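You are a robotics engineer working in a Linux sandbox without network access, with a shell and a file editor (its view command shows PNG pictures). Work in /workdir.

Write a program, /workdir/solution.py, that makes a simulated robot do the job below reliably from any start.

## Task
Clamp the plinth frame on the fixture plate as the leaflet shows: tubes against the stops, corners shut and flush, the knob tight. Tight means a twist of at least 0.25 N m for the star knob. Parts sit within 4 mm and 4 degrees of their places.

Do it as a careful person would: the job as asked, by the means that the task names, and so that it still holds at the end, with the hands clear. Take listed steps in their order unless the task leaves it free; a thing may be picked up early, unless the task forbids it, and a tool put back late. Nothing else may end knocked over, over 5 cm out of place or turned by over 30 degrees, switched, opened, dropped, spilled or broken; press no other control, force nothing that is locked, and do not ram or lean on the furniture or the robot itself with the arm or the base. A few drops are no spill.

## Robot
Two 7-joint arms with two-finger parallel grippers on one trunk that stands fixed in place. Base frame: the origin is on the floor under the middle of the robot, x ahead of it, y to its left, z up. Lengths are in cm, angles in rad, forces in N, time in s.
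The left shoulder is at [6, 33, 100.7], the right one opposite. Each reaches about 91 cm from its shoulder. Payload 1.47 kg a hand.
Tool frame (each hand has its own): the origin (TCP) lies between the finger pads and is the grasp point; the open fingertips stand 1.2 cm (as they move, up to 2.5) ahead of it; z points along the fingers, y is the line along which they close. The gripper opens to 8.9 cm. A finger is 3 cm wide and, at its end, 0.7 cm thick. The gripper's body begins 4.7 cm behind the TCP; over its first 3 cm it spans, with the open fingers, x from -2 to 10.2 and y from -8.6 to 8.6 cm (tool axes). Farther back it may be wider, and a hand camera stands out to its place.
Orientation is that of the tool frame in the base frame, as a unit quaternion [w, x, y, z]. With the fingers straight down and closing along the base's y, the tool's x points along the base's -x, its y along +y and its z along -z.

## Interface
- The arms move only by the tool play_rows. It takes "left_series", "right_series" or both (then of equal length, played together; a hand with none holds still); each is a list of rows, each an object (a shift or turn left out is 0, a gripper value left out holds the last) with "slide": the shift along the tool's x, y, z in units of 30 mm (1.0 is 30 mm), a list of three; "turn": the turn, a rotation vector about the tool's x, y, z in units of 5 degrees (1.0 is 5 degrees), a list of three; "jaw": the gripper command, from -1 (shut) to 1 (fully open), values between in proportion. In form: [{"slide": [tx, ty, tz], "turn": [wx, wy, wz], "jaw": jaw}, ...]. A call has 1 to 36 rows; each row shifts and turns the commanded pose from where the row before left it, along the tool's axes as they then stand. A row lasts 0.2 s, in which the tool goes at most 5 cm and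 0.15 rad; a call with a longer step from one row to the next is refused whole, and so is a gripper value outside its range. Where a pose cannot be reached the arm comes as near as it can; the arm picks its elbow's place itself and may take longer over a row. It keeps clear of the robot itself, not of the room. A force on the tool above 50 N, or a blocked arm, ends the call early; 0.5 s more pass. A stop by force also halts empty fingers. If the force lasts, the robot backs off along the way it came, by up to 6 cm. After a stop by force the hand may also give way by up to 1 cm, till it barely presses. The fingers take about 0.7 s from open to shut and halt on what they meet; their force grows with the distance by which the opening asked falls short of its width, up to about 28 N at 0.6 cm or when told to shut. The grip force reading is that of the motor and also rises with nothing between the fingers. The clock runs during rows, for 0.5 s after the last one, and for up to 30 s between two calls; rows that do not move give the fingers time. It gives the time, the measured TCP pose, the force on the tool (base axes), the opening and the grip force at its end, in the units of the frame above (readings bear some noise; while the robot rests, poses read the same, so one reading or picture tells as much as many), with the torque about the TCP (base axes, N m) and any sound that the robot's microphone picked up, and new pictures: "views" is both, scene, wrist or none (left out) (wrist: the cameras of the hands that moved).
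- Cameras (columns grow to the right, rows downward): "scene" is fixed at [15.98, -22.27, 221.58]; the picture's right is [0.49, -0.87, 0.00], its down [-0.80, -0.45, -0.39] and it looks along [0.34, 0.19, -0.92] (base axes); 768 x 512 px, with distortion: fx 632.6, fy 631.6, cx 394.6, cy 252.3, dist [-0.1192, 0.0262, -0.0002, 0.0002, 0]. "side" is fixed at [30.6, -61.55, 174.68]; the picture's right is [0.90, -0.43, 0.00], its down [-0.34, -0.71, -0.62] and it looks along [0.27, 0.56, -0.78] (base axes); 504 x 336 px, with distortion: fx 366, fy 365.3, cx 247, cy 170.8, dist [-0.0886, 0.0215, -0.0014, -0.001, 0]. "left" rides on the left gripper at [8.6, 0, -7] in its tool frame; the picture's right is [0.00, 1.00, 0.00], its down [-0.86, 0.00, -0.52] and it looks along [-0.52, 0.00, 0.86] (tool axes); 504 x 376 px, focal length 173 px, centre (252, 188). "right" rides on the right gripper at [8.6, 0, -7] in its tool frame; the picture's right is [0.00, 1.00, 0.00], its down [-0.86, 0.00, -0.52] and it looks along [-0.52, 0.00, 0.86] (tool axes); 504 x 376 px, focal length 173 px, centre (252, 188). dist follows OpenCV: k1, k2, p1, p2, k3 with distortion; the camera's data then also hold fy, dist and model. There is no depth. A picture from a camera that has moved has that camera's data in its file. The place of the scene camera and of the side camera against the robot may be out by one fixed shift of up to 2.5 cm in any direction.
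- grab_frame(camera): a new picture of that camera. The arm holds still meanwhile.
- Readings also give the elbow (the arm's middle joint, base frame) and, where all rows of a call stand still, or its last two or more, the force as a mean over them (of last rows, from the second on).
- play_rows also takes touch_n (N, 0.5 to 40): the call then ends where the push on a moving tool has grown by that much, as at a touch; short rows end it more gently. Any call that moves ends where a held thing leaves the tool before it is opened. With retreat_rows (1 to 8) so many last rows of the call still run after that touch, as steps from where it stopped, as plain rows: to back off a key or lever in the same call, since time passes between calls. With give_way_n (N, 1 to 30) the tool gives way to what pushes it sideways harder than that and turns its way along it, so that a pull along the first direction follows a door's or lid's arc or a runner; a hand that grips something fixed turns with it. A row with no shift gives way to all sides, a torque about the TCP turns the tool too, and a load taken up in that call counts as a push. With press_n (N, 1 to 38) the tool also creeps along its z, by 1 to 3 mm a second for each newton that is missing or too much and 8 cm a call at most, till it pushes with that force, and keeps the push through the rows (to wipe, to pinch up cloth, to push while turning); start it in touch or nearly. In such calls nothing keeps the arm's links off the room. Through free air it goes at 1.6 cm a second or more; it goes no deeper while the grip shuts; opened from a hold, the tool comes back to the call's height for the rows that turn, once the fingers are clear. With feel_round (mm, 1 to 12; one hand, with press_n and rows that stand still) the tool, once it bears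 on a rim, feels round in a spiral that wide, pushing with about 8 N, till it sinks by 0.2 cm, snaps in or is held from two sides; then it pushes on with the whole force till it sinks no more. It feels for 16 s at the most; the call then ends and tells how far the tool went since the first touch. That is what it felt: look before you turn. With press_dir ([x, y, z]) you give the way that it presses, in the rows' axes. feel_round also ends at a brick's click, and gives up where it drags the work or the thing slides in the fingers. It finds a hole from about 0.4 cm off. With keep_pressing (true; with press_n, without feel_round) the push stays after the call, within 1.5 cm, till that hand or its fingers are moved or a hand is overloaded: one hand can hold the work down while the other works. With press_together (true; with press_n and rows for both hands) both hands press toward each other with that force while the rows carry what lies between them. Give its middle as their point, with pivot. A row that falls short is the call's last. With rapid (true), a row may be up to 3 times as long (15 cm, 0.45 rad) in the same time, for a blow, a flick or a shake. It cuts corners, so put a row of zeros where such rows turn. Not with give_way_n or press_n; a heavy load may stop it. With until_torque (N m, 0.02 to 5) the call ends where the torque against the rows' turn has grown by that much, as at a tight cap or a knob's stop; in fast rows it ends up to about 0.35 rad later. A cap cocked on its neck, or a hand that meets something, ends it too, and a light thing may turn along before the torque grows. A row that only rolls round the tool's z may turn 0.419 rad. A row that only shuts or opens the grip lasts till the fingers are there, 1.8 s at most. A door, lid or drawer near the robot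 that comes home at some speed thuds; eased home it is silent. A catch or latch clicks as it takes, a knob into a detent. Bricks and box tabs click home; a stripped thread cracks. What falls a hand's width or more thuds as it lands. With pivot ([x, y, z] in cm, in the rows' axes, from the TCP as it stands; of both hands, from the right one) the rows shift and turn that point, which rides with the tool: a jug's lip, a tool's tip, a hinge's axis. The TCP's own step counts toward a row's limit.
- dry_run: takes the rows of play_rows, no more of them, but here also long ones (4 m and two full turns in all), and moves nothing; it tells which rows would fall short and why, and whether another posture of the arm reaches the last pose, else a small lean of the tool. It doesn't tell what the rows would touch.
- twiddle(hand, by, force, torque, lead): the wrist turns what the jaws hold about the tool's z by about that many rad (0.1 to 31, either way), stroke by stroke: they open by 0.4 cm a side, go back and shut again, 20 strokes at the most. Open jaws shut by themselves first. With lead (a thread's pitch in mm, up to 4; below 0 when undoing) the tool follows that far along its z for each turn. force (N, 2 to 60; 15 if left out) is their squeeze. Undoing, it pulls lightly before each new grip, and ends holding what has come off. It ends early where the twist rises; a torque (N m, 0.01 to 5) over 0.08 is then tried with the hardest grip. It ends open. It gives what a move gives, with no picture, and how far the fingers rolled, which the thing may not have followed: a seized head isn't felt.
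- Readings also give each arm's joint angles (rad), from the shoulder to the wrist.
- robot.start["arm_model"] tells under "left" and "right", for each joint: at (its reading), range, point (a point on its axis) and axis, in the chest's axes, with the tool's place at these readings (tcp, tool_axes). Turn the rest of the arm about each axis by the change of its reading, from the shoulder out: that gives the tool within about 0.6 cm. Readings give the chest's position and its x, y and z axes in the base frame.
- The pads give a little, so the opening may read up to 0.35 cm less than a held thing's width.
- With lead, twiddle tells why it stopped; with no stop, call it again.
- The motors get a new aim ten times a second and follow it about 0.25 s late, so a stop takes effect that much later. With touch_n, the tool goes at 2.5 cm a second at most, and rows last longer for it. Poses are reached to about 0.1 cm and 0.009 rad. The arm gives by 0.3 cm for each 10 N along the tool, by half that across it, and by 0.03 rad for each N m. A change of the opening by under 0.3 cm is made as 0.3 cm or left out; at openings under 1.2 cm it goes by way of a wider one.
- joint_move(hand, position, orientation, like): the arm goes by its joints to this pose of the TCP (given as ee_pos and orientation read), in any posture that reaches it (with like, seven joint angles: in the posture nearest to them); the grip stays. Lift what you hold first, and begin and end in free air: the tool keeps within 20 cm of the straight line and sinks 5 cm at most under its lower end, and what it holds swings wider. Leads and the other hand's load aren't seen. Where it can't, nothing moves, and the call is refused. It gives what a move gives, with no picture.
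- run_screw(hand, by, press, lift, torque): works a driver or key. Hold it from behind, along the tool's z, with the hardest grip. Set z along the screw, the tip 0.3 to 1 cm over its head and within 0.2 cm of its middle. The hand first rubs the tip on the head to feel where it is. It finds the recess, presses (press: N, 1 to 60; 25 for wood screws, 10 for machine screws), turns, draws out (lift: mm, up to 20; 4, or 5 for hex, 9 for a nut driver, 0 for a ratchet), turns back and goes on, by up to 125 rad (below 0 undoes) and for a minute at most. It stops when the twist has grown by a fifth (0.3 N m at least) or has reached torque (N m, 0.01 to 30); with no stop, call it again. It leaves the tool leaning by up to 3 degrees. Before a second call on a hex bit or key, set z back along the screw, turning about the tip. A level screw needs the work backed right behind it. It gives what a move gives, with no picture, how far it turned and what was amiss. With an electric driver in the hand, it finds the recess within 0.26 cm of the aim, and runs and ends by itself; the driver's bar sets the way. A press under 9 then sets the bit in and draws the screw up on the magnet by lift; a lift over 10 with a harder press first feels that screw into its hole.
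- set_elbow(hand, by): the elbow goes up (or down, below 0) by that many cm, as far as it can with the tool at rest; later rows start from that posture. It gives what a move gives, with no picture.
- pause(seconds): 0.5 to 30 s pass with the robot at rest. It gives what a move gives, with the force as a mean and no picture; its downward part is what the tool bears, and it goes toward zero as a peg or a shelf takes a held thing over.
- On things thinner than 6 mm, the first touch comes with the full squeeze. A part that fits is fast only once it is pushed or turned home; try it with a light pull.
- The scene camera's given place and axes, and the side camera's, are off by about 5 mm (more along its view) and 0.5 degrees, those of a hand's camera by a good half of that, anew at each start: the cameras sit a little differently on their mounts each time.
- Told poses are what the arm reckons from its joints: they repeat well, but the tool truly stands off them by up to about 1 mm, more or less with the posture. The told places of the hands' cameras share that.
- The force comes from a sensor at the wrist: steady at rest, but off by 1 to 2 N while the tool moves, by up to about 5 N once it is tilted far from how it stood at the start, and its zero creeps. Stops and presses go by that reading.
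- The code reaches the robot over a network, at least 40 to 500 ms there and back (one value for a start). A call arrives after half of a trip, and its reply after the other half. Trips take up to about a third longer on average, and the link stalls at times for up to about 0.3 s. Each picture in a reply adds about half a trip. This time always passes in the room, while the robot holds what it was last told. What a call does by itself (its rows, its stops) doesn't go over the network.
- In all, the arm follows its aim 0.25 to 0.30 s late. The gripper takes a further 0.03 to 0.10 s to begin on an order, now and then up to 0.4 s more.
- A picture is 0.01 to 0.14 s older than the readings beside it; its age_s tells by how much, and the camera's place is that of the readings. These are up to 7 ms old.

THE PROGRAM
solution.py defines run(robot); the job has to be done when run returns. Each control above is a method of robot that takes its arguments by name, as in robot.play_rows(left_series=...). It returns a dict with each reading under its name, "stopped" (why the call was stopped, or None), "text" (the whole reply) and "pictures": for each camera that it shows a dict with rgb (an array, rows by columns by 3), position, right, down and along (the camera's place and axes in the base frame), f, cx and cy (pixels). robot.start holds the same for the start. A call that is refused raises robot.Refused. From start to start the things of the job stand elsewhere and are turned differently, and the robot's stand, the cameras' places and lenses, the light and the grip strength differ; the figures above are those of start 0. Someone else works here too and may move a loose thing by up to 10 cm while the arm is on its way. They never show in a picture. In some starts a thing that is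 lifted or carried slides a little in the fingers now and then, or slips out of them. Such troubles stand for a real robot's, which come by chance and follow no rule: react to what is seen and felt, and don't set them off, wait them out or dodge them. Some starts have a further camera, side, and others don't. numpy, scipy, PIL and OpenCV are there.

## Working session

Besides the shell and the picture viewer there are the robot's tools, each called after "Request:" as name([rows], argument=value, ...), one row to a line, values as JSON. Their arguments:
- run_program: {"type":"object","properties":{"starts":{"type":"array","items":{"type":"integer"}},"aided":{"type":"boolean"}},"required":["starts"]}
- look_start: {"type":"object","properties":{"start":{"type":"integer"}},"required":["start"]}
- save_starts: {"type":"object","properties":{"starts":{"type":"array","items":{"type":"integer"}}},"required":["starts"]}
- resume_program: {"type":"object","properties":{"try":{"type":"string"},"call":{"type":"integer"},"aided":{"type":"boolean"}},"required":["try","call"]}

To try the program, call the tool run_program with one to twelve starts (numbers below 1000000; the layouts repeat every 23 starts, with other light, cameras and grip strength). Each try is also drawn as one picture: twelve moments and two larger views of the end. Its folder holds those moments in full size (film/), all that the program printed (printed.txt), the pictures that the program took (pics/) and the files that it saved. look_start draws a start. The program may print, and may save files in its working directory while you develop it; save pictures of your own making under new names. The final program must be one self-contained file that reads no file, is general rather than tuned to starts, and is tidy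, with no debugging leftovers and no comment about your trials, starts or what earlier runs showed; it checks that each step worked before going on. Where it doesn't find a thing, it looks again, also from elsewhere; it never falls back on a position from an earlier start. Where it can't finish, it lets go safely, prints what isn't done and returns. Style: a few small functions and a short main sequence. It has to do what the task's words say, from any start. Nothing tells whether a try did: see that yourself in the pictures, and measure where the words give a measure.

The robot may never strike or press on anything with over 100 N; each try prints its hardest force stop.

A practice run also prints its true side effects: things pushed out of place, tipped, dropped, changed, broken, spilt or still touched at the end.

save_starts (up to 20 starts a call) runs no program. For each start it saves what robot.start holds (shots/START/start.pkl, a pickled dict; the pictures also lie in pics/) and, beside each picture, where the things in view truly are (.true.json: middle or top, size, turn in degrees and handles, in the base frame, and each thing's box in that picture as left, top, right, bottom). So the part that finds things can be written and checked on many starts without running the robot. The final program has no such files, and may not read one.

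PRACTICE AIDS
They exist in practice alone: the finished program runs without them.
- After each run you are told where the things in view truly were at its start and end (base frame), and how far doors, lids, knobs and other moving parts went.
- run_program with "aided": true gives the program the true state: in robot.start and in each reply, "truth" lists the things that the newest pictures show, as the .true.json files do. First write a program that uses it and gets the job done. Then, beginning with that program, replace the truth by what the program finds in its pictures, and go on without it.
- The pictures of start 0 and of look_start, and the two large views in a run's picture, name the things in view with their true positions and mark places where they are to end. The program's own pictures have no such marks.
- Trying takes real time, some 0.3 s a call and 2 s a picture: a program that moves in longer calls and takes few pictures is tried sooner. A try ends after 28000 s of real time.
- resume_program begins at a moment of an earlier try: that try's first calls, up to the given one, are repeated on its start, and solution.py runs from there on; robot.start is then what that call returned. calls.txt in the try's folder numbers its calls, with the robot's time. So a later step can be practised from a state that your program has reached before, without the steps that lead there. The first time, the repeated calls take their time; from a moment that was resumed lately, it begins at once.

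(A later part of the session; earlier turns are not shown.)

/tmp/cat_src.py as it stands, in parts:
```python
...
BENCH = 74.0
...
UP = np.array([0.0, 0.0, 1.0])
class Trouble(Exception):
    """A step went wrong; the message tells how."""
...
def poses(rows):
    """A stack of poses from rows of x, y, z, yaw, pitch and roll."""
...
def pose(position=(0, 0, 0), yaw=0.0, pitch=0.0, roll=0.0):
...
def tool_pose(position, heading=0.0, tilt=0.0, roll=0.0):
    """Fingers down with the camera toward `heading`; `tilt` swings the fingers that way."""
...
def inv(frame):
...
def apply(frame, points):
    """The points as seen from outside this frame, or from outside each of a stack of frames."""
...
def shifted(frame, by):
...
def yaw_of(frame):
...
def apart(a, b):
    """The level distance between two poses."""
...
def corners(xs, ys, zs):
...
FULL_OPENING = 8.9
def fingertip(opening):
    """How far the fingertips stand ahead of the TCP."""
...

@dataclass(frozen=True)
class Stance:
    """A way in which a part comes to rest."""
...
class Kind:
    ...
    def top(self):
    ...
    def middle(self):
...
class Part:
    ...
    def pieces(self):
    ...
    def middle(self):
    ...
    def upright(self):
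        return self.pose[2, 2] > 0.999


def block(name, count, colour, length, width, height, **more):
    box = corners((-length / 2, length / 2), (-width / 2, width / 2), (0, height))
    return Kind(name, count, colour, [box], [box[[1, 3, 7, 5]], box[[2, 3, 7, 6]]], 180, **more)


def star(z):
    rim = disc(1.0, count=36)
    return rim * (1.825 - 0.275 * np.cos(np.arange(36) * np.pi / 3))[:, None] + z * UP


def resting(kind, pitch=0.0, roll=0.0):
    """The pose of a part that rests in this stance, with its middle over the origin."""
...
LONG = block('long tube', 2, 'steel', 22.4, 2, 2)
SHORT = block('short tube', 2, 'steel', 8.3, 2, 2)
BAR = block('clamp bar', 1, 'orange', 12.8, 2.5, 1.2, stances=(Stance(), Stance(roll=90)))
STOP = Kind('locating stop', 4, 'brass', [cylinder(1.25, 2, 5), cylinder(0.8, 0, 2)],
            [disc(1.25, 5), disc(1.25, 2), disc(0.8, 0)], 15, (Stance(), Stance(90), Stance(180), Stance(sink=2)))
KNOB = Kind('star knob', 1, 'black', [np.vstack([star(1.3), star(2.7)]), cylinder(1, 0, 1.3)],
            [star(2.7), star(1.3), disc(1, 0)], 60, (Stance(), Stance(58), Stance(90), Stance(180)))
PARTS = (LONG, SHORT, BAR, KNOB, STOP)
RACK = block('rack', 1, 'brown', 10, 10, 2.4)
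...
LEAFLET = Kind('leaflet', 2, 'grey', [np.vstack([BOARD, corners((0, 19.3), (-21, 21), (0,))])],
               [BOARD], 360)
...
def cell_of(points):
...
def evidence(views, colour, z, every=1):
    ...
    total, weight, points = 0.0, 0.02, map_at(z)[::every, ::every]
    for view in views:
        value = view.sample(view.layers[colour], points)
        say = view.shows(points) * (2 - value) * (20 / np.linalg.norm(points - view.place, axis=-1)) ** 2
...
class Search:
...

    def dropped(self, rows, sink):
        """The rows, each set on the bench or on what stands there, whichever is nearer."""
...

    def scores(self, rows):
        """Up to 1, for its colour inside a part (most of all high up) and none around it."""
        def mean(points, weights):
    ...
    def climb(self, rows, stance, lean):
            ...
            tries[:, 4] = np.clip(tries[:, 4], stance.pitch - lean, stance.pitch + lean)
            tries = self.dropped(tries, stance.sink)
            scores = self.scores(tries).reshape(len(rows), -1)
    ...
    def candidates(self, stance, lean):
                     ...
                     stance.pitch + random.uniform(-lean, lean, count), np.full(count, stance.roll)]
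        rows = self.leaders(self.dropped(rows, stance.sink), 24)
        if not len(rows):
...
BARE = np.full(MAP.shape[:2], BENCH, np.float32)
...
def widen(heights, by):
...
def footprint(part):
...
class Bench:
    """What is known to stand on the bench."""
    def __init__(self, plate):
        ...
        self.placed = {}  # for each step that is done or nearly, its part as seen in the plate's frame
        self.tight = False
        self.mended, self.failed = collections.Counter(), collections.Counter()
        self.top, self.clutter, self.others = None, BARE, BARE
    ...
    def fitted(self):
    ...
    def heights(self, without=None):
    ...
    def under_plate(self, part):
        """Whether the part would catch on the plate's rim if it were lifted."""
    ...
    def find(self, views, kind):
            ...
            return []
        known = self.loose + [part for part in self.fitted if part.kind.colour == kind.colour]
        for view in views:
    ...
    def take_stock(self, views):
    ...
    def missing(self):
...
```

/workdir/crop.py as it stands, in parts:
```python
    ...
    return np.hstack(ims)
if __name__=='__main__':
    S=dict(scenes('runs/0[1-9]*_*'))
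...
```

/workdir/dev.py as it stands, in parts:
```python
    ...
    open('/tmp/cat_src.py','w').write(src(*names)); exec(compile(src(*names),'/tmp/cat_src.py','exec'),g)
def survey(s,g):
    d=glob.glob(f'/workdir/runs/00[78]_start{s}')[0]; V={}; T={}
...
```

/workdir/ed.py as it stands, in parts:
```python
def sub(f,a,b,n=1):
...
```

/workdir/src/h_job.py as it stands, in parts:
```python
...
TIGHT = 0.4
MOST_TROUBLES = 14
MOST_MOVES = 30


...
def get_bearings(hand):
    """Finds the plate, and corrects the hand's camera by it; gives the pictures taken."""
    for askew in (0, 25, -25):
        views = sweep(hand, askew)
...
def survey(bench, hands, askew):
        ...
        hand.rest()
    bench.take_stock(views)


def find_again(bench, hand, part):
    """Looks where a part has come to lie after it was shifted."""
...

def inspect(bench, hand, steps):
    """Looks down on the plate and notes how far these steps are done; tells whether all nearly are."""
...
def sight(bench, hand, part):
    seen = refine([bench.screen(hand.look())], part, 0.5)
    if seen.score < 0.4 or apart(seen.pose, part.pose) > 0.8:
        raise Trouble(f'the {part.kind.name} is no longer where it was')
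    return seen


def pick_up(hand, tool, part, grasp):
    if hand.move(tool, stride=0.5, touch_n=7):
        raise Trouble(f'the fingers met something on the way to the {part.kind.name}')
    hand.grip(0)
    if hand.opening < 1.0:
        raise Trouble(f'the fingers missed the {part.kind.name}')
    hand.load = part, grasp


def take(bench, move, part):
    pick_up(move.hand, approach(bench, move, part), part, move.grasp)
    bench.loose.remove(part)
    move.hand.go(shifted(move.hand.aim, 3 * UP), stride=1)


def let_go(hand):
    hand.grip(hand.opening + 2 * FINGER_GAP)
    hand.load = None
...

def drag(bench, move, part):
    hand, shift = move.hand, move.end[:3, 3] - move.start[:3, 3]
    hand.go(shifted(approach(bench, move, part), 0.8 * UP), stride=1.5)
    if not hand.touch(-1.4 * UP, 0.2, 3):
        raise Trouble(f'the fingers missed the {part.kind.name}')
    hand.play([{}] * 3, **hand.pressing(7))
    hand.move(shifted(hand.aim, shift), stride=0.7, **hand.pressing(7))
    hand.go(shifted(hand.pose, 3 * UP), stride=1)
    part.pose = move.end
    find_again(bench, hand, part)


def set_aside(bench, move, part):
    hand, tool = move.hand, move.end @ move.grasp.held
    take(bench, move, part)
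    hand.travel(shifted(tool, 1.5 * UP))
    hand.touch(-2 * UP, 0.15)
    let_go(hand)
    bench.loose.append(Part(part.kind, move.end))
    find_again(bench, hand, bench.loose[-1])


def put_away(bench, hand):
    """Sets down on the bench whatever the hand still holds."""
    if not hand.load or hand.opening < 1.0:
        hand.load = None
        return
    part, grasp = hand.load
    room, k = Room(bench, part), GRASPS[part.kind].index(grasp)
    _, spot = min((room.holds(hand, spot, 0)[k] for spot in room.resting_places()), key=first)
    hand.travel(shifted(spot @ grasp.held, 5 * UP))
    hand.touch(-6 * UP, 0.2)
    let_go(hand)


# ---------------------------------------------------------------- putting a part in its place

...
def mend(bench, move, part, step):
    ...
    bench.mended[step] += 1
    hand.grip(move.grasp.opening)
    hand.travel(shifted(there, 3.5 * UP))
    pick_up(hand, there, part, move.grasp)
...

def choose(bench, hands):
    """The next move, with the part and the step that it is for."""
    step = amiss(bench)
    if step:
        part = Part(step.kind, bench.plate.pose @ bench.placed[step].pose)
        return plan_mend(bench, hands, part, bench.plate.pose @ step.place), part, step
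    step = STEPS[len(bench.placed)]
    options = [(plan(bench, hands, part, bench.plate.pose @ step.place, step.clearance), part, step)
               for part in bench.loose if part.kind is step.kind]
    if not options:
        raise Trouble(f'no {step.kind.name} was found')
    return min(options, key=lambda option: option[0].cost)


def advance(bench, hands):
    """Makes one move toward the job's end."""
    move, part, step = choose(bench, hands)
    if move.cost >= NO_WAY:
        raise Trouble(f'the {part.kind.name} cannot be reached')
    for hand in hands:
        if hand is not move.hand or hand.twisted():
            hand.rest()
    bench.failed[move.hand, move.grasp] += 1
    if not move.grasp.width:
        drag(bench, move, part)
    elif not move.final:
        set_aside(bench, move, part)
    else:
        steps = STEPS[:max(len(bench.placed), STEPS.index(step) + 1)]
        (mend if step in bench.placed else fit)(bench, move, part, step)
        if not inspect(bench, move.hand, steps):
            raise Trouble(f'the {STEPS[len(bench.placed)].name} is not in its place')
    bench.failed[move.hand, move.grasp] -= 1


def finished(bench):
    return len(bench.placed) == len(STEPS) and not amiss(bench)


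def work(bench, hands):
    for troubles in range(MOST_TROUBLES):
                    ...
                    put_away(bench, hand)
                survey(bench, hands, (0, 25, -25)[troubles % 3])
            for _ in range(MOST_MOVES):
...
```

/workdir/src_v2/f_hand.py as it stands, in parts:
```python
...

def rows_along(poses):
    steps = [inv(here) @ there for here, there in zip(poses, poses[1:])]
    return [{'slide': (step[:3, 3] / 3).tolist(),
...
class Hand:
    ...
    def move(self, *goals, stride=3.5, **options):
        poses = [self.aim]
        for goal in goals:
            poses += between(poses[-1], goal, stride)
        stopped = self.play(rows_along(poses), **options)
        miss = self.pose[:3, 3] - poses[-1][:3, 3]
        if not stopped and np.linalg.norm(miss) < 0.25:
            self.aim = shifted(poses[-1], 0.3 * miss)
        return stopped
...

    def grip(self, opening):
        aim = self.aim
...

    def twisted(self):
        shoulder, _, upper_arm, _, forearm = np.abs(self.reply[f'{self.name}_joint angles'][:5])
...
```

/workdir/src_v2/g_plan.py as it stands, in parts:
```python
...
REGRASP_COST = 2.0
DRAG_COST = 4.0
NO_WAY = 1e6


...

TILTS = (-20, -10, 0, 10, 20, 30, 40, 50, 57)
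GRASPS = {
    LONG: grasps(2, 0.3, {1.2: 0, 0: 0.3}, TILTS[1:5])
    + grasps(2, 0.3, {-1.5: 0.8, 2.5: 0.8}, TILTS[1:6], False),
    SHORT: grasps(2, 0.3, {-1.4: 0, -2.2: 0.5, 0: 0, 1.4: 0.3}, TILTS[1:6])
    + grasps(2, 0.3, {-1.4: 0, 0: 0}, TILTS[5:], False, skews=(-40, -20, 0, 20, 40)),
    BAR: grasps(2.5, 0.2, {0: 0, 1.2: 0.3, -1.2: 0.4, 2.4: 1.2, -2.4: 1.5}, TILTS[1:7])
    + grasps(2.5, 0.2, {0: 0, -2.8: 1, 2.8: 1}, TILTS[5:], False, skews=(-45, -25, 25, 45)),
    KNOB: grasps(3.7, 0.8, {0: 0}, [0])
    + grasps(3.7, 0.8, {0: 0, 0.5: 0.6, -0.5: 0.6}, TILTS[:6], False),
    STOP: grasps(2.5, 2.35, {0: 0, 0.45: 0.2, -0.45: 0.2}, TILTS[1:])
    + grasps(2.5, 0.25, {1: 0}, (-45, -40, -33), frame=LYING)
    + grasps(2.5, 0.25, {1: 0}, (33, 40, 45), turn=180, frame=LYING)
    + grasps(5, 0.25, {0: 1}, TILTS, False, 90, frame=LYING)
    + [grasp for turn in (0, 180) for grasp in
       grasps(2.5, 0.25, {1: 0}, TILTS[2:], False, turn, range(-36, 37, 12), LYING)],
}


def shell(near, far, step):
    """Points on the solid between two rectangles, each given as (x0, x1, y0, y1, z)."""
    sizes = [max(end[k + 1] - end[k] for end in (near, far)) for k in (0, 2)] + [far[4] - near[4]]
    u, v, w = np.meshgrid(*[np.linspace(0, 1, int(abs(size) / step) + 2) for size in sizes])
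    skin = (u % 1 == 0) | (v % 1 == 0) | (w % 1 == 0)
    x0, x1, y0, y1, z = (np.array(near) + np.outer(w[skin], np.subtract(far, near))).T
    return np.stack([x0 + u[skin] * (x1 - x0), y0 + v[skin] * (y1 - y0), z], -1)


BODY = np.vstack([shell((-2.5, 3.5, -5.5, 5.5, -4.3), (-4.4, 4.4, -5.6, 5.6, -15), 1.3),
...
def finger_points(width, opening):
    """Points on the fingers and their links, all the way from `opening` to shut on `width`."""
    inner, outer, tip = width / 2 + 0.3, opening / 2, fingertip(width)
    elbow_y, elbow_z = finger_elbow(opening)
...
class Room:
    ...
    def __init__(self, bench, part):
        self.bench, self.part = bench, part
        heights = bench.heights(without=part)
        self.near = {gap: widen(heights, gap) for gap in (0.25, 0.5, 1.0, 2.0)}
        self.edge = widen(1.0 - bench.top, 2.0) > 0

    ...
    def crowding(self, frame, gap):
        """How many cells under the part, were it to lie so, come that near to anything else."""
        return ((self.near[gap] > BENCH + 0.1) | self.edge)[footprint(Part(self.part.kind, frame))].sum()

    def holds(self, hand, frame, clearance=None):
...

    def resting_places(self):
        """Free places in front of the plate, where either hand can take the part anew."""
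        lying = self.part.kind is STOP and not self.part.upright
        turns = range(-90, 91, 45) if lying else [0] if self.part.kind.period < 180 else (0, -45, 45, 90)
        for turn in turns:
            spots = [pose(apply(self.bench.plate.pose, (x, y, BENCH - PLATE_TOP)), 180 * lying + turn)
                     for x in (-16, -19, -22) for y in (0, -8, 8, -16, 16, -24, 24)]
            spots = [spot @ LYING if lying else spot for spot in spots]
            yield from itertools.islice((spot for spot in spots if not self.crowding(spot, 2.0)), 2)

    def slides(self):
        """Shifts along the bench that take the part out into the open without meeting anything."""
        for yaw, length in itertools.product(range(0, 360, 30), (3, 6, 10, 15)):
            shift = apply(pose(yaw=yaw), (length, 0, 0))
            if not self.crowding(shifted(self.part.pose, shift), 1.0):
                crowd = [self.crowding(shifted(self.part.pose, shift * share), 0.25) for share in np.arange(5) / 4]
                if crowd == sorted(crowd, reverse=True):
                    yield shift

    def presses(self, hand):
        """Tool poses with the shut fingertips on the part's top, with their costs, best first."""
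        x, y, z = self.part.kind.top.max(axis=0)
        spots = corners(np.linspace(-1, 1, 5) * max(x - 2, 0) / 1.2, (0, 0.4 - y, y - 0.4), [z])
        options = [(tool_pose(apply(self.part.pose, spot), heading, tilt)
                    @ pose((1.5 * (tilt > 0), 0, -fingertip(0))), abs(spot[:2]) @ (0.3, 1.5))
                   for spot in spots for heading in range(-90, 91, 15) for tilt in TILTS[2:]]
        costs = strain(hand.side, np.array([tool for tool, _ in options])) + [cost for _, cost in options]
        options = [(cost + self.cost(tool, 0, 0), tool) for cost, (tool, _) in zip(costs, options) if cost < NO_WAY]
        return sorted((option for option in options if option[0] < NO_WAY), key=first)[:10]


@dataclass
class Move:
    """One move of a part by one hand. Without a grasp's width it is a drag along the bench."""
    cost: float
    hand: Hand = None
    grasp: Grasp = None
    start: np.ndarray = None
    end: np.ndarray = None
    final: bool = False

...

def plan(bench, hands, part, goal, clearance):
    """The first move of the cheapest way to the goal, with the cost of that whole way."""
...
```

View /workdir/v/c.png

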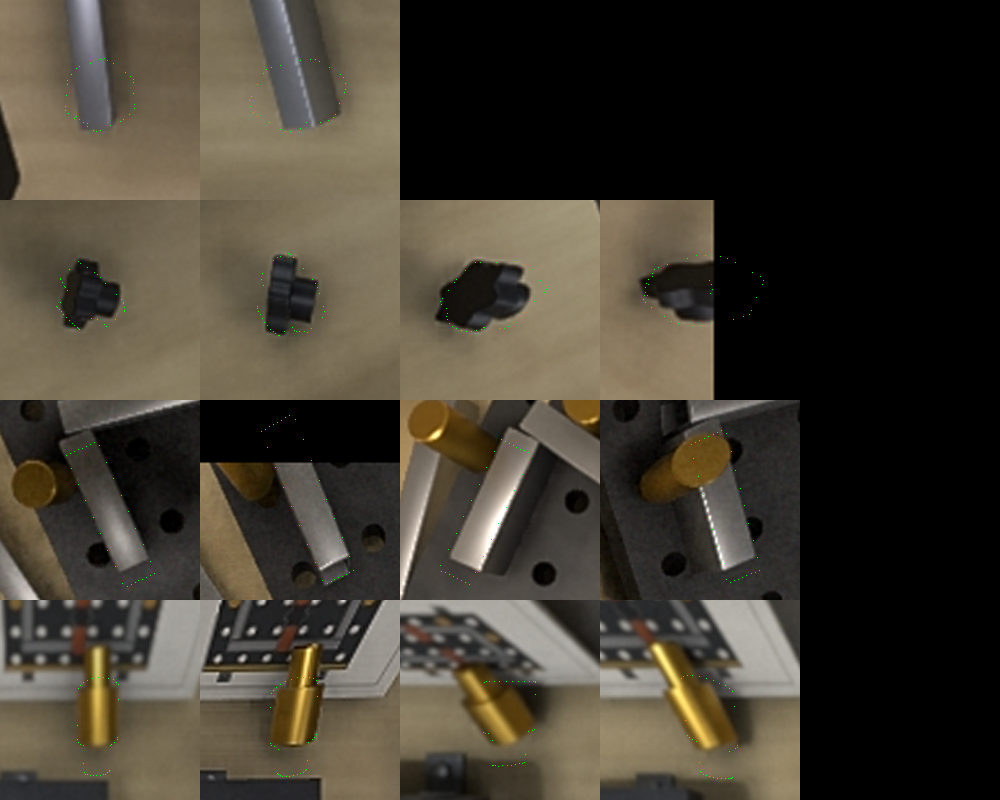

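```bash
cd /workdir; export OMP_NUM_THREADS=1 OPENBLAS_NUM_THREADS=1; python3 - <<'E'
from ed import *
# ---- detector touch-ups
cut('e_',"        known = self.loose +","        for view in views:\n            view.layers","""        known = [part for part in self.fitted + self.loose
                 if part.kind.colour == kind.colour or (kind is KNOB and part in self.loose)]
""")
cut('d_',"    def dropped(","    def scores",'''    def dropped(self, rows, stance):
        """The rows, each set on what stands there, or on the bench if that is nearer."""
        frames = poses(rows)
        lowest = apply(frames, self.extent)[..., 2].min(axis=1)
        floor = self.support[cell_of(apply(frames, self.inside[:30]))].max(axis=1)
        floor = np.maximum(floor - stance.sink, BENCH)
        if self.kind is not STOP or stance.pitch:
            floor[lowest < (floor + BENCH) / 2] = BENCH
        return rows + np.outer(floor - lowest, (0, 0, 1, 0, 0, 0))

''')
sub('d_',"self.dropped(tries, stance.sink)","self.dropped(tries, stance)")
sub('d_',"self.dropped(rows, stance.sink)","self.dropped(rows, stance)")
sub('a_parts','''        return self.pose[2, 2] > 0.999
''','''        return self.pose[2, 2] > 0.999

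    @property
    def leaning(self):
        return all(abs(pose(pitch=stance.pitch, roll=stance.roll)[2] - self.pose[2]).max() > 0.02
                   for stance in self.kind.stances)

    @property
    def astray(self):
        """Whether it lies on or against something else."""
        return self.leaning or self.foot > BENCH + 1
''')
# ---- hand
cut('f_',"    def grip(","    def twisted",'''    def grip(self, *openings):
        aim = self.aim
        self.play([{'jaw': float(np.clip(2 * opening / FULL_OPENING - 1, -1, 1))} for opening in openings])
        self.aim = aim

''')
sub('f_',"poses = [self.aim]","way = [self.aim]"); sub('f_',"poses += between(poses[-1]","way += between(way[-1]"); sub('f_',"rows_along(poses), **","rows_along(way), **")
sub('f_',"- poses[-1][:3, 3]","- way[-1][:3, 3]"); sub('f_',"shifted(poses[-1], 0.3","shifted(way[-1], 0.3")
sub('f_',"def rows_along(poses):\n    steps = [inv(here) @ there for here, there in zip(poses, poses[1:])]","def rows_along(way):\n    steps = [inv(here) @ there for here, there in zip(way, way[1:])]")
# ---- planner
sub('g_',"DRAG_COST = 4.0\n","DRAG_COST = 4.0\nDETOUR_COST = 10.0\n")
cut('g_',"TILTS = (","def shell",'''TILTS = (-20, -10, 0, 10, 20, 30, 40, 50, 57)
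LYING, ON_RIM, ON_EDGE = resting(STOP, 90), resting(KNOB, 90), resting(BAR, roll=90)
GRASPS = {
    LONG: grasps(2, 0.3, {1.2: 0, 0: 0.3, 3.7: 5}, TILTS[1:5])
    + grasps(2, 0.3, {-1.5: 0.8, 2.5: 0.8, -3.7: 3}, TILTS[1:6], False),
    SHORT: grasps(2, 0.3, {-1.4: 0, -2.2: 0.5, 0: 0, 1.4: 0.3}, TILTS[1:6])
    + grasps(2, 0.3, {-1.4: 0, 0: 0}, TILTS[5:], False, skews=(-40, -20, 0, 20, 40))
    + grasps(2, 0.3, {-3.2: 2, 3.2: 2}, TILTS[2:6], False),
    BAR: grasps(2.5, 0.2, {0: 0, 1.2: 0.3, -1.2: 0.4, 2.4: 1.2, -2.4: 1.5, 4.4: 5}, TILTS[1:7])
    + grasps(2.5, 0.2, {0: 0, -2.8: 1, 2.8: 1}, TILTS[5:], False, skews=(-45, -25, 25, 45))
    + [grasp for turn in (0, 180) for grasp in
       grasps(1.2, 1.0, {0: 0, -2.5: 1, 2.5: 1}, TILTS[1:], False, turn, frame=ON_EDGE)],
    KNOB: grasps(3.7, 0.8, {0: 0}, [0], turn=30)
    + grasps(3.7, 0.8, {0: 0, 0.5: 0.6, -0.5: 0.6}, TILTS[:6], False, 30)
    + [grasp for turn in (0, 180) for grasp in
       grasps(4.2, 0.2, {0: 0}, (-50, -40, 0, 40, 50), False, turn, frame=ON_RIM)],
    STOP: grasps(2.5, 2.35, {0: 0, 0.45: 0.2, -0.45: 0.2}, TILTS[1:])
    + grasps(2.5, 0.25, {1: 0}, (-45, -40, -33), frame=LYING)
    + grasps(2.5, 0.25, {1: 0}, (33, 40, 45), turn=180, frame=LYING)
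    + grasps(2.5, 0.25, {1: 0}, (-45, -40), False, 180, frame=LYING)
    + [grasp for turn in (90, -90) for grasp in
       grasps(5, 0.25, {0: 1}, TILTS, False, turn, (-20, 0, 20), LYING)]
    + [grasp for turn in (0, 180) for grasp in
       grasps(2.5, 0.25, {1: 0}, TILTS[2:], False, turn, range(-36, 37, 12), LYING)],
}


''')
sub('g_',"inner, outer, tip = width / 2 + 0.3, opening / 2, fingertip(width)","inner, outer, tip = width / 2 + 0.3, opening / 2, fingertip(width) + 0.1")
sub('g_',"""        heights = bench.heights(without=part)
        self.near = {gap: widen(heights, gap) for gap in (0.25, 0.5, 1.0, 2.0)}
""","""        heights = bench.heights(without=part)
        self.near = {gap: widen(heights, gap) for gap in (0.0, 0.25, 0.5, 1.0, 2.0)}
""")
sub('g_',"        return ((self.near[gap] > BENCH + 0.1) | self.edge)[footprint(Part(self.part.kind, frame))].sum()\n","""        part = Part(self.part.kind, frame)
        return ((self.near[gap] > part.foot + 0.1) | self.edge)[footprint(part)].sum()
""")
cut('g_',"    def resting_places","@dataclass\nclass Move",'''    def resting_places(self):
        """Free places in front of the plate, where either hand can take the part anew."""
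        kind = self.part.kind
        stances = [(resting(kind), [0] if kind.is_round else range(0, 180, 45))]
        if abs(self.part.pose[2, 2] - 1) > 0.2 and kind in (STOP, KNOB, BAR):
            stances.append(({STOP: LYING, KNOB: ON_RIM, BAR: ON_EDGE}[kind], range(0, 360, 45)))
        places = apply(self.bench.plate.pose, corners((-16, -19, -22), (0, -8, 8, -16, 16, -24, 24), [0]))
        for frame, turns in stances:
            for turn in turns:
                spots = (pose((x, y, BENCH), turn) @ frame for x, y, _ in places)
                yield from itertools.islice((spot for spot in spots if not self.crowding(spot, 2.0)), 2)

    def slides(self):
        """Shifts that take the part into the open without meeting anything, and how it then lies."""
        part = self.part
        topples = part.kind is BAR and abs(part.pose[2, 1]) > 0.9
        yaws = yaw_of(part.pose) + np.array([-90, 90]) if topples else range(0, 360, 30)
        for yaw, length in itertools.product(yaws, (3, 6, 10, 15)):
            shift = apply(pose(yaw=yaw), (length, 0, 0))
            end = pose((*(part.middle + shift)[:2], part.foot), yaw + 90) if topples else shifted(part.pose, shift)
            if self.near[0.0][cell_of(part.middle + shift)] > part.foot - 0.2 and not self.crowding(end, 1.0):
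                crowd = [self.crowding(shifted(part.pose, shift * share), 0.25) for share in np.arange(5) / 4]
                if crowd == sorted(crowd, reverse=True):
                    yield shift, end

    def presses(self, hand):
        """Tool poses with the shut fingertips on the part's top, with their costs, best first."""
        part, body = self.part, self.part.pieces[0]
        x, y, _ = part.kind.top.max(axis=0)
        offsets = corners(np.linspace(-1, 1, 5) * max(x - 2, 0) / 1.2, np.array([0, -1, 1]) * (y - 0.4) * part.upright, [0])
        offsets = np.unique(offsets, axis=0)
        spots = body.mean(axis=0) + offsets @ part.pose[:3, :3].T
        spots[:, 2] = np.vstack(part.pieces)[:, 2].max()
        options = [(tool_pose(spot, heading, tilt) @ pose((1.5 * (tilt > 0), 0, -fingertip(0))), cost)
                   for spot, cost in zip(spots, abs(offsets) @ (0.3, 1.5, 0))
                   for heading in range(-90, 91, 15) for tilt in TILTS[2:]]
        costs = strain(hand.side, np.array([tool for tool, _ in options])) + [cost for _, cost in options]
        options = [(cost + self.cost(tool, 0, 0), tool) for cost, (tool, _) in zip(costs, options) if cost < NO_WAY]
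        return sorted((option for option in options if option[0] < NO_WAY), key=first)[:10]


''')
cut('g_',"def plan(bench",None,'''def plan(bench, hands, part, step, its_turn=True):
    """The first move of the cheapest way to the step's place, with the cost of that whole way."""
    room, kind = Room(bench, part), part.kind

    def holds(frame, clearance=None):
        return {hand: room.holds(hand, frame, clearance) for hand in hands}

    def onward(frame):
        there = holds(frame)
        detour = best_carry(kind, there, there, False).cost / 2 + DETOUR_COST * (2 - frame[2, 2])
        return min(best_carry(kind, there, sets, True).cost, detour)

    takes, sets, moves = holds(part.pose), holds(bench.plate.pose @ step.place, step.clearance), []
    if not bench.under_plate(part) and best_carry(kind, takes, takes, False).cost < NO_WAY:
        if its_turn and not part.leaning:
            moves.append(best_carry(kind, takes, sets, True))
        for spot in room.resting_places() if cheapest(moves).cost > REGRASP_COST + 2 else ():
            moves.append(best_carry(kind, takes, holds(spot, 0), False))
            moves[-1].cost += REGRASP_COST + (moves[-1].cost < NO_WAY and onward(spot))
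    if cheapest(moves).cost > DRAG_COST + 4 and not (kind is STOP and abs(part.pose[2, 2]) > 0.9):
        presses = {hand: room.presses(hand) for hand in hands}
        for shift, end in room.slides():
            moves.append(cheapest(best_drag(room, hand, shift, presses[hand]) for hand in hands))
            moves[-1].cost += DRAG_COST + DETOUR_COST * part.astray + (moves[-1].cost < NO_WAY and onward(end))
    return cheapest(moves)


def plan_mend(bench, hands, part, step):
    """The move that slides a part from nearly its place into it.

    A tube is taken a little away from its stops, lest the fingers shut it into them.
    """
    goal = bench.plate.pose @ step.place
    aside = -0.3 * bench.plate.pose[:3, :3] @ step.push
    room, start = Room(bench, part), shifted(goal, (part.pose - goal)[:3, 3] + aside)
    takes = {hand: room.holds(hand, start) for hand in hands}
    move = best_carry(part.kind, takes, takes, True)
    if move.cost < NO_WAY:
        move.end = shifted(move.start, (goal - start)[:3, 3])
    return move
''')
# ---- job
cut('h_',"def survey(","def inspect",'''def survey(bench, hands):
    """Looks over the plate and the whole bench again, each time from other places."""
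    bench.surveys += 1
    views = []
    for hand in hands:
        hand.rest()
    for hand in hands:
        views += sweep(hand, ASKEW[bench.surveys % 3])
        if hand is hands[0]:
            inspect(bench, hand, STEPS[:len(bench.placed) + 1])
        hand.rest()
    bench.take_stock(views)


''')
sub('h_',"for askew in (0, 25, -25):","for askew in ASKEW:")
sub('h_',"MOST_TROUBLES = 14\nMOST_MOVES = 30\n","ASKEW = (0, 25, -25)\nMOST_TROUBLES = 14\nMOST_MOVES = 30\n")
sub('e_',"        self.tight = False\n","        self.tight, self.surveys = False, 0\n")
sub('h_',"    if seen.score < 0.4 or apart(seen.pose, part.pose) > 0.8:\n        raise Trouble(f'the {part.kind.name} is no longer where it was')\n    return seen","    if seen.score < part.score / 2:\n        raise Trouble(f'the {part.kind.name} is no longer where it was')\n    return Part(part.kind, seen.pose, part.score)")
cut('h_',"def pick_up(","def let_go",'''def pick_up(hand, tool, part, grasp):
    """Comes down around the part, and shuts the fingers a little at a time."""
    if hand.move(tool, stride=0.5, touch_n=7):
        raise Trouble(f'the fingers met something on the way to the {part.kind.name}')
    hand.grip(*np.arange(hand.opening - 0.35, max(grasp.width - 0.5, 1.2), -0.35), 0)
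    if hand.opening < min(grasp.width - 0.5, 1.5):
        raise Trouble(f'the fingers missed the {part.kind.name}')


def take(bench, move, part):
    pick_up(move.hand, approach(bench, move, part), part, move.grasp)
    move.hand.load = part, move
    bench.loose.remove(part)
    move.hand.go(shifted(move.hand.aim, 3 * UP), stride=1)


''')
cut('h_',"def drag(","# ---------------------------------------------------------------- putting",'''def drag(bench, move, part):
    hand, shift = move.hand, move.end[:3, 3] - move.start[:3, 3]
    hand.go(shifted(approach(bench, move, part), 0.8 * UP), stride=1.5)
    if not hand.touch(-2 * UP, 0.2, 3):
        raise Trouble(f'the fingers missed the {part.kind.name}')
    hand.play([{}] * 3, **hand.pressing(7))
    hand.move(shifted(hand.aim, shift), stride=0.7, **hand.pressing(7))
    hand.go(shifted(hand.pose, 3 * UP), stride=1)


def set_down(hand, tool):
    hand.travel(shifted(tool, 3 * UP))
    hand.touch(-4.5 * UP, 0.15)
    let_go(hand)


def set_aside(bench, move, part):
    take(bench, move, part)
    set_down(move.hand, move.end @ move.grasp.held)


def put_away(bench, hand):
    """Sets down on the bench whatever the hand still holds, and opens it."""
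    if hand.load and hand.opening > 0.5:
        part, move = hand.load
        room, k = Room(bench, part), GRASPS[part.kind].index(move.grasp)
        spots = [room.holds(hand, spot, 0)[k] for spot in room.resting_places()]
        _, spot = min([(NO_WAY - 1, move.start)] + spots, key=first)
        set_down(hand, spot @ move.grasp.held)
    elif hand.reply[f'{hand.name}_finger_force'] > 8 and hand.opening > 0.5:
        let_go(hand)
    hand.load = None


''')
sub('h_',"    hand.grip(move.grasp.opening)\n    hand.travel(shifted(there, 3.5 * UP))","    hand.grip(move.grasp.opening + 0.3 * any(step.push))\n    hand.travel(shifted(there, 3.5 * UP))")
cut('h_',"def choose(","def finished",'''def choose(bench, hands):
    """The next move, with the part and the step that it is for. Parts that lie astray come first."""
    step = amiss(bench) or STEPS[len(bench.placed)]
    strays = sorted((part for part in bench.loose if part.astray), key=lambda part: -part.middle[2])
    for part in strays:
        own = next(own for own in STEPS[len(bench.placed):] if own.kind is part.kind)
        move = plan(bench, hands, part, own, own is step and len(strays) == 1)
        if move.cost < NO_WAY:
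            return move, part, own
    if step in bench.placed:
        part = Part(step.kind, bench.plate.pose @ bench.placed[step].pose)
        move = plan_mend(bench, hands, part, step)
        if move.cost < NO_WAY or len(bench.placed) == len(STEPS):
            return move, part, step
        bench.loose.append(bench.fitted[-1])
        bench.placed.popitem()
        return choose(bench, hands)
    options = [(plan(bench, hands, part, step), part, step) for part in bench.loose if part.kind is step.kind]
    if not options:
        bench.others = BARE
        raise Trouble(f'no {step.kind.name} was found')
    return min(options, key=lambda option: option[0].cost)


def advance(bench, hands):
    """Makes one move toward the job's end, and checks what came of it."""
    move, part, step = choose(bench, hands)
    if move.cost >= NO_WAY:
        raise Trouble(f'the {part.kind.name} cannot be reached')
    for hand in hands:
        if hand is not move.hand or hand.twisted():
            hand.rest()
    bench.failed[move.hand, move.grasp] += 1
    if move.final:
        steps = STEPS[:max(len(bench.placed), STEPS.index(step) + 1)]
        (mend if step in bench.placed else fit)(bench, move, part, step)
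        if not inspect(bench, move.hand, steps):
            raise Trouble(f'the {STEPS[len(bench.placed)].name} is not in its place')
    else:
        (set_aside if move.grasp.width else drag)(bench, move, part)
        survey(bench, hands)
    bench.failed[move.hand, move.grasp] -= 1


''')
sub('h_',"survey(bench, hands, (0, 25, -25)[troubles % 3])","survey(bench, hands)")
sub('h_',"    bench.take_stock(views)\n    work(bench, hands)","    bench.take_stock(views)\n    if bench.missing():\n        survey(bench, hands)\n    work(bench, hands)")
E
cat > t_plan.py <<'E'
"""plans the whole job on saved detections, assuming that each move works"""
from dev import *
import sys
loadsrc(globals())
K={k.name:k for k in PARTS+(RACK,LEAFLET)}
class H:
    def __init__(s,n): s.name=n; s.side=1 if n=='left' else -1
hands=[H('left'),H('right')]
def load(name):
    D=pickle.load(open('v/det/'+name.replace('/','_')+'.pkl','rb')); b=Bench(D['plate']); P=lambda p:Part(K[p[0]],p[1],p[2])
    b.leaflets=[P(p) for p in D['fix'] if p[0]=='leaflet']; b.racks=[P(p) for p in D['fix'] if p[0]=='rack']; b.loose=[P(p) for p in D['loose']]; b.clutter=D['clutter']; b.top=D['top']
    b.placed={STEPS[i]:Part(STEPS[i].kind,p) for i,p in D['placed']}
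    return b
def desc(c):
    a,e=c.start@c.grasp.pose,c.end@c.grasp.held
    return '%s w%.1f %s t%.0f>%.0f'%(c.hand.name[0],c.grasp.width,np.round(a[:3,3]).astype(int).tolist(),angles_of(a)[1],angles_of(e)[1])
def sim(name,b):
    t0=time.time(); line=[]
    for it in range(26):
        if finished(b): break
        try: c,p,st=choose(b,hands)
        except Trouble as t: line.append(str(t)); break
        if c.cost>=NO_WAY: line.append(f'NO WAY {p.kind.name} {p.middle.round(1)} up{p.pose[2,2]:.1f}'); break
        mend=st in b.placed
        if c.cost>6.5 or not c.final or mend: line.append(f"{'MEND' if mend else 'fit' if c.final else 'STAGE' if c.grasp.width else 'DRAG'} {p.kind.name[:3]} up{p.pose[2,2]:.1f} c{c.cost:.0f} {desc(c)}".replace(', ',','))
        if c.final:
            if not mend: b.loose.remove(p)
            b.placed[st]=Part(st.kind,st.place); b.tight=st.kind is KNOB
        elif c.grasp.width: p.pose=[s for s in Room(b,p).resting_places() if np.linalg.norm(apply(s,p.kind.middle)-apply(c.end,p.kind.middle))<0.1 and abs(s[:3,2]-c.end[:3,2]).max()<0.01][0]
        else: p.pose=min(Room(b,p).slides(),key=lambda s:np.linalg.norm(s[0]-(c.end-c.start)[:3,3]))[1]
    else: line.append('ENDLESS')
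    print(name,'%.0fs'%(time.time()-t0),' | '.join(line),flush=True)
if __name__=='__main__':
    import os
    for n in sys.argv[1:]:
        if os.path.exists('v/det/'+n.replace('/','_')+'.pkl'): sim(n,load(n))
E
./par.sh t_plan.py L; cat /tmp/a.txt /tmp/b.txt | cut -c1-330
```

```text
L0 8s STAGE loc up1.0 c2 r w2.5 [66,-28,79] t-0>-0 | STAGE loc up1.0 c2 r w2.5 [72,-23,79] t-0>-0 | STAGE loc up1.0 c4 r w2.5 [83,-29,79] t20>20 | STAGE loc up1.0 c2 r w2.5 [45,-10,79] t-0>-0 | STAGE loc up1.0 c2 r w2.5 [45,-10,79] t-0>-0 | STAGE loc up1.0 c2 r w2.5 [45,-10,79] t-0>-0 | STAGE loc up1.0 c2 r w2.5 [45,-10,79] t-0>
L2 7s STAGE loc up1.0 c5 r w2.5 [85,-28,79] t30>30 | STAGE loc up1.0 c2 r w2.5 [45,6,79] t-0>-0 | STAGE loc up1.0 c2 r w2.5 [45,6,79] t-0>-0 | STAGE loc up1.0 c2 r w2.5 [45,6,79] t-0>-0 | STAGE loc up1.0 c2 r w2.5 [45,6,79] t-0>-0 | STAGE loc up1.0 c2 r w2.5 [45,6,79] t-0>-0 | STAGE loc up1.0 c2 r w2.5 [45,6,79] t-0>-0 | STAGE l
L4 8s STAGE loc up1.0 c2 r w2.5 [69,-21,79] t-0>-0 | STAGE loc up1.0 c2 r w2.5 [69,-16,79] t-0>-0 | STAGE loc up1.0 c4 r w2.5 [84,-22,79] t20>20 | STAGE loc up1.0 c2 l w2.5 [45,-5,79] t-0>-0 | STAGE loc up1.0 c2 l w2.5 [45,-5,79] t-0>-0 | STAGE loc up1.0 c2 l w2.5 [45,-5,79] t-0>-0 | STAGE loc up1.0 c2 l w2.5 [45,-5,79] t-0>-0 |
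L6 7s STAGE loc up1.0 c2 r w2.5 [69,-26,79] t-0>-0 | STAGE loc up1.0 c3 r w2.5 [80,-30,79] t20>20 | STAGE loc up1.0 c2 l w2.5 [45,14,79] t-0>-0 | STAGE loc up1.0 c2 l w2.5 [45,14,79] t-0>-0 | STAGE loc up1.0 c2 l w2.5 [45,14,79] t-0>-0 | STAGE loc up1.0 c2 l w2.5 [45,14,79] t-0>-0 | STAGE loc up1.0 c2 l w2.5 [45,14,79] t-0>-0 | 
L8 7s STAGE loc up1.0 c2 r w2.5 [69,-21,79] t-0>-0 | STAGE loc up1.0 c3 r w2.5 [77,-32,79] t10>10 | STAGE loc up1.0 c2 l w2.5 [46,14,79] t-0>-0 | STAGE loc up1.0 c2 l w2.5 [46,14,79] t-0>-0 | STAGE loc up1.0 c2 l w2.5 [46,14,79] t-0>-0 | STAGE loc up1.0 c2 l w2.5 [46,14,79] t-0>-0 | STAGE loc up1.0 c2 l w2.5 [46,14,79] t-0>-0 | 
L10 7s STAGE loc up1.0 c2 r w2.5 [63,-26,79] t-0>-0 | STAGE loc up1.0 c2 r w2.5 [45,6,79] t-0>-0 | STAGE loc up1.0 c2 r w2.5 [45,6,79] t-0>-0 | STAGE loc up1.0 c2 r w2.5 [45,6,79] t-0>-0 | STAGE loc up1.0 c2 r w2.5 [45,6,79] t-0>-0 | STAGE loc up1.0 c2 r w2.5 [45,6,79] t-0>-0 | STAGE loc up1.0 c2 r w2.5 [45,6,79] t-0>-0 | STAGE 
L12 7s STAGE loc up1.0 c2 r w2.5 [67,-13,79] t-0>-0 | STAGE loc up1.0 c2 r w2.5 [73,-13,80] t10>10 | STAGE loc up1.0 c2 r w2.5 [71,-25,79] t10>10 | STAGE loc up1.0 c2 r w2.5 [45,-18,79] t-0>-0 | STAGE loc up1.0 c2 r w2.5 [45,-18,79] t-0>-0 | STAGE loc up1.0 c2 r w2.5 [45,-18,79] t-0>-0 | STAGE loc up1.0 c2 r w2.5 [45,-18,79] t-0
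L14 7s STAGE loc up1.0 c2 r w2.5 [74,-21,80] t10>10 | STAGE loc up1.0 c2 r w2.5 [67,-32,79] t-0>-0 | STAGE loc up1.0 c2 l w2.5 [45,14,79] t-0>-0 | STAGE loc up1.0 c2 l w2.5 [45,14,79] t-0>-0 | STAGE loc up1.0 c2 l w2.5 [45,14,79] t-0>-0 | STAGE loc up1.0 c2 l w2.5 [45,14,79] t-0>-0 | STAGE loc up1.0 c2 l w2.5 [45,14,79] t-0>-0 |
L16 7s STAGE loc up1.0 c2 r w2.5 [73,-27,80] t10>10 | STAGE loc up1.0 c2 r w2.5 [69,-21,79] t-0>-0 | STAGE loc up1.0 c2 r w2.5 [70,-33,79] t-0>-0 | STAGE loc up1.0 c2 r w2.5 [45,-10,79] t-0>-0 | STAGE loc up1.0 c2 r w2.5 [45,-10,79] t-0>-0 | STAGE loc up1.0 c2 r w2.5 [45,-10,79] t-0>-0 | STAGE loc up1.0 c2 r w2.5 [45,-10,79] t-0
L18 7s STAGE loc up1.0 c2 r w2.5 [68,-31,79] t-0>-0 | STAGE loc up1.0 c2 r w2.5 [65,-18,79] t-0>-0 | STAGE loc up1.0 c2 l w2.5 [46,14,79] t-0>-0 | STAGE loc up1.0 c2 l w2.5 [46,14,79] t-0>-0 | STAGE loc up1.0 c2 l w2.5 [46,14,79] t-0>-0 | STAGE loc up1.0 c2 l w2.5 [46,14,79] t-0>-0 | STAGE loc up1.0 c2 l w2.5 [46,14,79] t-0>-0 |
L20 8s STAGE loc up1.0 c2 r w2.5 [64,-18,79] t-0>-0 | STAGE loc up1.0 c2 r w2.5 [73,-31,79] t10>10 | STAGE loc up1.0 c2 l w2.5 [45,14,79] t-0>-0 | STAGE loc up1.0 c2 l w2.5 [45,14,79] t-0>-0 | STAGE loc up1.0 c2 l w2.5 [45,14,79] t-0>-0 | STAGE loc up1.0 c2 l w2.5 [45,14,79] t-0>-0 | STAGE loc up1.0 c2 l w2.5 [45,14,79] t-0>-0 |
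L22 7s STAGE loc up1.0 c2 r w2.5 [67,-20,79] t-0>-0 | STAGE loc up1.0 c2 r w2.5 [64,-32,79] t-0>-0 | STAGE loc up1.0 c2 l w2.5 [46,14,79] t-0>-0 | STAGE loc up1.0 c2 l w2.5 [46,14,79] t-0>-0 | STAGE loc up1.0 c2 l w2.5 [46,14,79] t-0>-0 | STAGE loc up1.0 c2 l w2.5 [46,14,79] t-0>-0 | STAGE loc up1.0 c2 l w2.5 [46,14,79] t-0>-0 |
L1 8s STAGE loc up1.0 c2 r w2.5 [69,-27,79] t-0>-0 | STAGE loc up1.0 c2 r w2.5 [69,-21,79] t-0>-0 | STAGE loc up1.0 c3 r w2.5 [80,-27,79] t20>20 | STAGE loc up1.0 c2 l w2.5 [46,22,79] t-0>-0 | STAGE loc up1.0 c2 l w2.5 [46,22,79] t-0>-0 | STAGE loc up1.0 c2 l w2.5 [46,22,79] t-0>-0 | STAGE loc up1.0 c2 l w2.5 [46,22,79] t-0>-0 |
L3 7s STAGE loc up1.0 c2 r w2.5 [69,-26,79] t-0>-0 | STAGE loc up1.0 c2 r w2.5 [69,-21,79] t-0>-0 | STAGE loc up1.0 c3 r w2.5 [79,-22,79] t20>20 | STAGE loc up1.0 c2 r w2.5 [45,-10,79] t-0>-0 | STAGE loc up1.0 c2 r w2.5 [45,-10,79] t-0>-0 | STAGE loc up1.0 c2 r w2.5 [45,-10,79] t-0>-0 | STAGE loc up1.0 c2 r w2.5 [45,-10,79] t-0>
L5 8s STAGE loc up1.0 c2 r w2.5 [69,-26,79] t-0>-0 | STAGE loc up1.0 c2 r w2.5 [69,-21,79] t-0>-0 | STAGE loc up1.0 c3 r w2.5 [82,-32,79] t20>20 | STAGE loc up1.0 c2 l w2.5 [46,22,79] t-0>-0 | STAGE loc up1.0 c2 l w2.5 [46,22,79] t-0>-0 | STAGE loc up1.0 c2 l w2.5 [46,22,79] t-0>-0 | STAGE loc up1.0 c2 l w2.5 [46,22,79] t-0>-0 |
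L7 7s STAGE loc up1.0 c3 r w2.5 [71,-11,79] t-0>-0 | STAGE loc up1.0 c2 r w2.5 [66,-13,79] t-0>-0 | STAGE loc up1.0 c2 r w2.5 [68,-25,79] t-0>-0 | STAGE loc up1.0 c2 l w2.5 [45,-2,79] t-0>-0 | STAGE loc up1.0 c2 l w2.5 [46,22,79] t-0>-0 | STAGE loc up1.0 c2 l w2.5 [46,22,79] t-0>-0 | STAGE loc up1.0 c2 l w2.5 [46,22,79] t-0>-0 |
L9 7s STAGE loc up1.0 c2 r w2.5 [69,-28,79] t-0>-0 | STAGE loc up1.0 c2 r w2.5 [67,-23,79] t-0>-0 | STAGE loc up1.0 c3 r w2.5 [73,-12,79] t10>10 | STAGE loc up1.0 c2 l w2.5 [45,22,79] t-0>-0 | STAGE loc up1.0 c2 l w2.5 [45,22,79] t-0>-0 | STAGE loc up1.0 c2 l w2.5 [45,22,79] t-0>-0 | STAGE loc up1.0 c2 l w2.5 [45,22,79] t-0>-0 |
L11 7s STAGE loc up1.0 c2 r w2.5 [68,-30,79] t-0>-0 | STAGE loc up1.0 c2 r w2.5 [45,6,79] t-0>-0 | STAGE loc up1.0 c2 r w2.5 [45,6,79] t-0>-0 | STAGE loc up1.0 c2 r w2.5 [45,6,79] t-0>-0 | STAGE loc up1.0 c2 r w2.5 [45,6,79] t-0>-0 | STAGE loc up1.0 c2 r w2.5 [45,6,79] t-0>-0 | STAGE loc up1.0 c2 r w2.5 [45,6,79] t-0>-0 | STAGE 
L13 7s STAGE loc up1.0 c2 r w2.5 [74,-22,80] t10>10 | STAGE loc up1.0 c2 r w2.5 [69,-19,79] t-0>-0 | STAGE loc up1.0 c2 l w2.5 [45,14,79] t-0>-0 | STAGE loc up1.0 c2 l w2.5 [45,14,79] t-0>-0 | STAGE loc up1.0 c2 l w2.5 [45,14,79] t-0>-0 | STAGE loc up1.0 c2 l w2.5 [45,14,79] t-0>-0 | STAGE loc up1.0 c2 l w2.5 [45,14,79] t-0>-0 |
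L15 7s STAGE loc up1.0 c2 r w2.5 [61,-15,79] t-0>-0 | STAGE loc up1.0 c2 r w2.5 [46,6,79] t-0>-0 | STAGE loc up1.0 c2 r w2.5 [46,6,79] t-0>-0 | STAGE loc up1.0 c2 r w2.5 [46,6,79] t-0>-0 | STAGE loc up1.0 c2 r w2.5 [46,6,79] t-0>-0 | STAGE loc up1.0 c2 r w2.5 [46,6,79] t-0>-0 | STAGE loc up1.0 c2 r w2.5 [46,6,79] t-0>-0 | STAGE 
L17 8s STAGE loc up1.0 c2 r w2.5 [67,-23,79] t-0>-0 | STAGE loc up1.0 c2 r w2.5 [67,-18,79] t-0>-0 | STAGE loc up1.0 c2 r w2.5 [61,-30,79] t-0>-0 | STAGE loc up1.0 c2 l w2.5 [45,-18,79] t-0>-0 | STAGE loc up1.0 c2 l w2.5 [46,22,79] t-0>-0 | STAGE loc up1.0 c2 l w2.5 [46,22,79] t-0>-0 | STAGE loc up1.0 c2 l w2.5 [46,22,79] t-0>-0
L19 8s STAGE loc up1.0 c2 r w2.5 [58,-25,79] t-0>-0 | STAGE loc up1.0 c2 r w2.5 [64,-31,79] t-0>-0 | STAGE loc up1.0 c3 r w2.5 [78,-27,79] t10>10 | STAGE loc up1.0 c2 r w2.5 [45,-10,79] t-0>-0 | STAGE loc up1.0 c2 r w2.5 [45,-10,79] t-0>-0 | STAGE loc up1.0 c2 r w2.5 [45,-10,79] t-0>-0 | STAGE loc up1.0 c2 r w2.5 [45,-10,79] t-0
L21 8s STAGE loc up1.0 c2 r w2.5 [61,-31,79] t-0>-0 | STAGE loc up1.0 c3 r w2.5 [81,-25,79] t20>20 | STAGE loc up1.0 c2 l w2.5 [46,14,79] t-0>-0 | STAGE loc up1.0 c2 l w2.5 [46,14,79] t-0>-0 | STAGE loc up1.0 c2 l w2.5 [46,14,79] t-0>-0 | STAGE loc up1.0 c2 l w2.5 [46,14,79] t-0>-0 | STAGE loc up1.0 c2 l w2.5 [46,14,79] t-0>-0 |
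```

```bash
cd /workdir; export OMP_NUM_THREADS=1 OPENBLAS_NUM_THREADS=1; python3 - <<'E'
from ed import *
sub('a_parts',"abs(pose(pitch=stance.pitch, roll=stance.roll)[2] - self.pose[2]).max()","abs(pose(pitch=stance.pitch, roll=stance.roll) - self.pose)[2, :3].max()")
E
./par.sh t_plan.py L; cat /tmp/a.txt /tmp/b.txt | awk 'NF>2' | cut -c1-230
```

```text
L0 4s DRAG sho up1.0 c6 l w0.0 [83,34,79] t40>40
L2 21s STAGE loc up0.0 c10 r w3.2 [82,-24,77] t20>20 | DRAG cla up1.0 c5 r w0.0 [46,1,78] t-0>-0
L4 20s fit loc up0.0 c7 r w2.5 [73,-32,77] t-33>57 | DRAG sho up1.0 c5 l w0.0 [64,45,78] t-0>-0 | DRAG sho up1.0 c7 l w0.0 [84,45,79] t30>30 | DRAG lon up1.0 c5 l w0.0 [56,29,78] t-0>-0 | STAGE sta up1.0 c2 r w3.7 [61,-13,77] t-0>
L6 2s DRAG sta up1.0 c5 l w0.0 [59,-12,79] t10>10
L8 4s STAGE sho up1.0 c6 l w3.2 [84,38,77] t30>30 | DRAG cla up1.0 c5 r w0.0 [60,-13,78] t-0>-0
L10 22s STAGE loc up0.0 c9 r w5.0 [76,-34,77] t10>-5 | STAGE sho up1.0 c3 l w2.0 [78,40,77] t10>10
L12 2s DRAG sho up1.0 c7 l w0.0 [83,33,79] t20>20
L14 20s STAGE loc up0.0 c11 r w2.5 [81,-27,77] t30>30 | STAGE cla up1.0 c8 r w6.5 [84,-26,77] t30>30
L16 3s DRAG lon up1.0 c5 l w0.0 [58,24,78] t-0>-0 | DRAG cla up1.0 c5 r w0.0 [63,-12,78] t-0>-0
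L18 3s DRAG sta up1.0 c5 r w0.0 [66,-12,79] t-0>-0
L20 4s STAGE sho up1.0 c3 l w2.0 [77,39,77] t10>10
L22 5s STAGE sho up1.0 c6 l w2.0 [73,38,77] t-0>-0 | DRAG sho up1.0 c8 l w0.0 [91,36,79] t40>40 | DRAG cla up1.0 c5 r w0.0 [63,-12,78] t-0>-0
L1 3s DRAG sho up1.0 c6 l w0.0 [82,33,79] t30>30 | DRAG sta up1.0 c4 r w0.0 [52,-11,79] t-0>-0
L5 4s DRAG sho up1.0 c7 l w0.0 [90,36,79] t40>40 | DRAG lon up1.0 c5 l w0.0 [64,25,79] t10>10
L9 4s DRAG sho up1.0 c8 l w0.0 [90,34,79] t50>50
L11 19s STAGE loc up0.0 c10 r w5.0 [74,-8,78] t20>5
L13 33s STAGE loc up0.0 c11 r w5.0 [77,-34,78] t12>-3 | STAGE loc up0.0 c20 r w5.3 [88,-22,77] t40>40 | fit loc up0.0 c7 r w2.5 [43,6,77] t45>-45 | STAGE sho up1.0 c4 l w2.0 [78,34,77] t10>10
L17 4s DRAG sho up1.0 c7 l w0.0 [86,40,79] t30>30 | DRAG lon up1.0 c6 l w0.0 [62,23,79] t10>10 | DRAG cla up1.0 c5 l w0.0 [47,0,78] t-0>-0
L19 3s STAGE sho up1.0 c4 l w2.0 [77,40,77] t10>10
L21 3s DRAG sta up1.0 c5 l w0.0 [57,-12,79] t10>10
```

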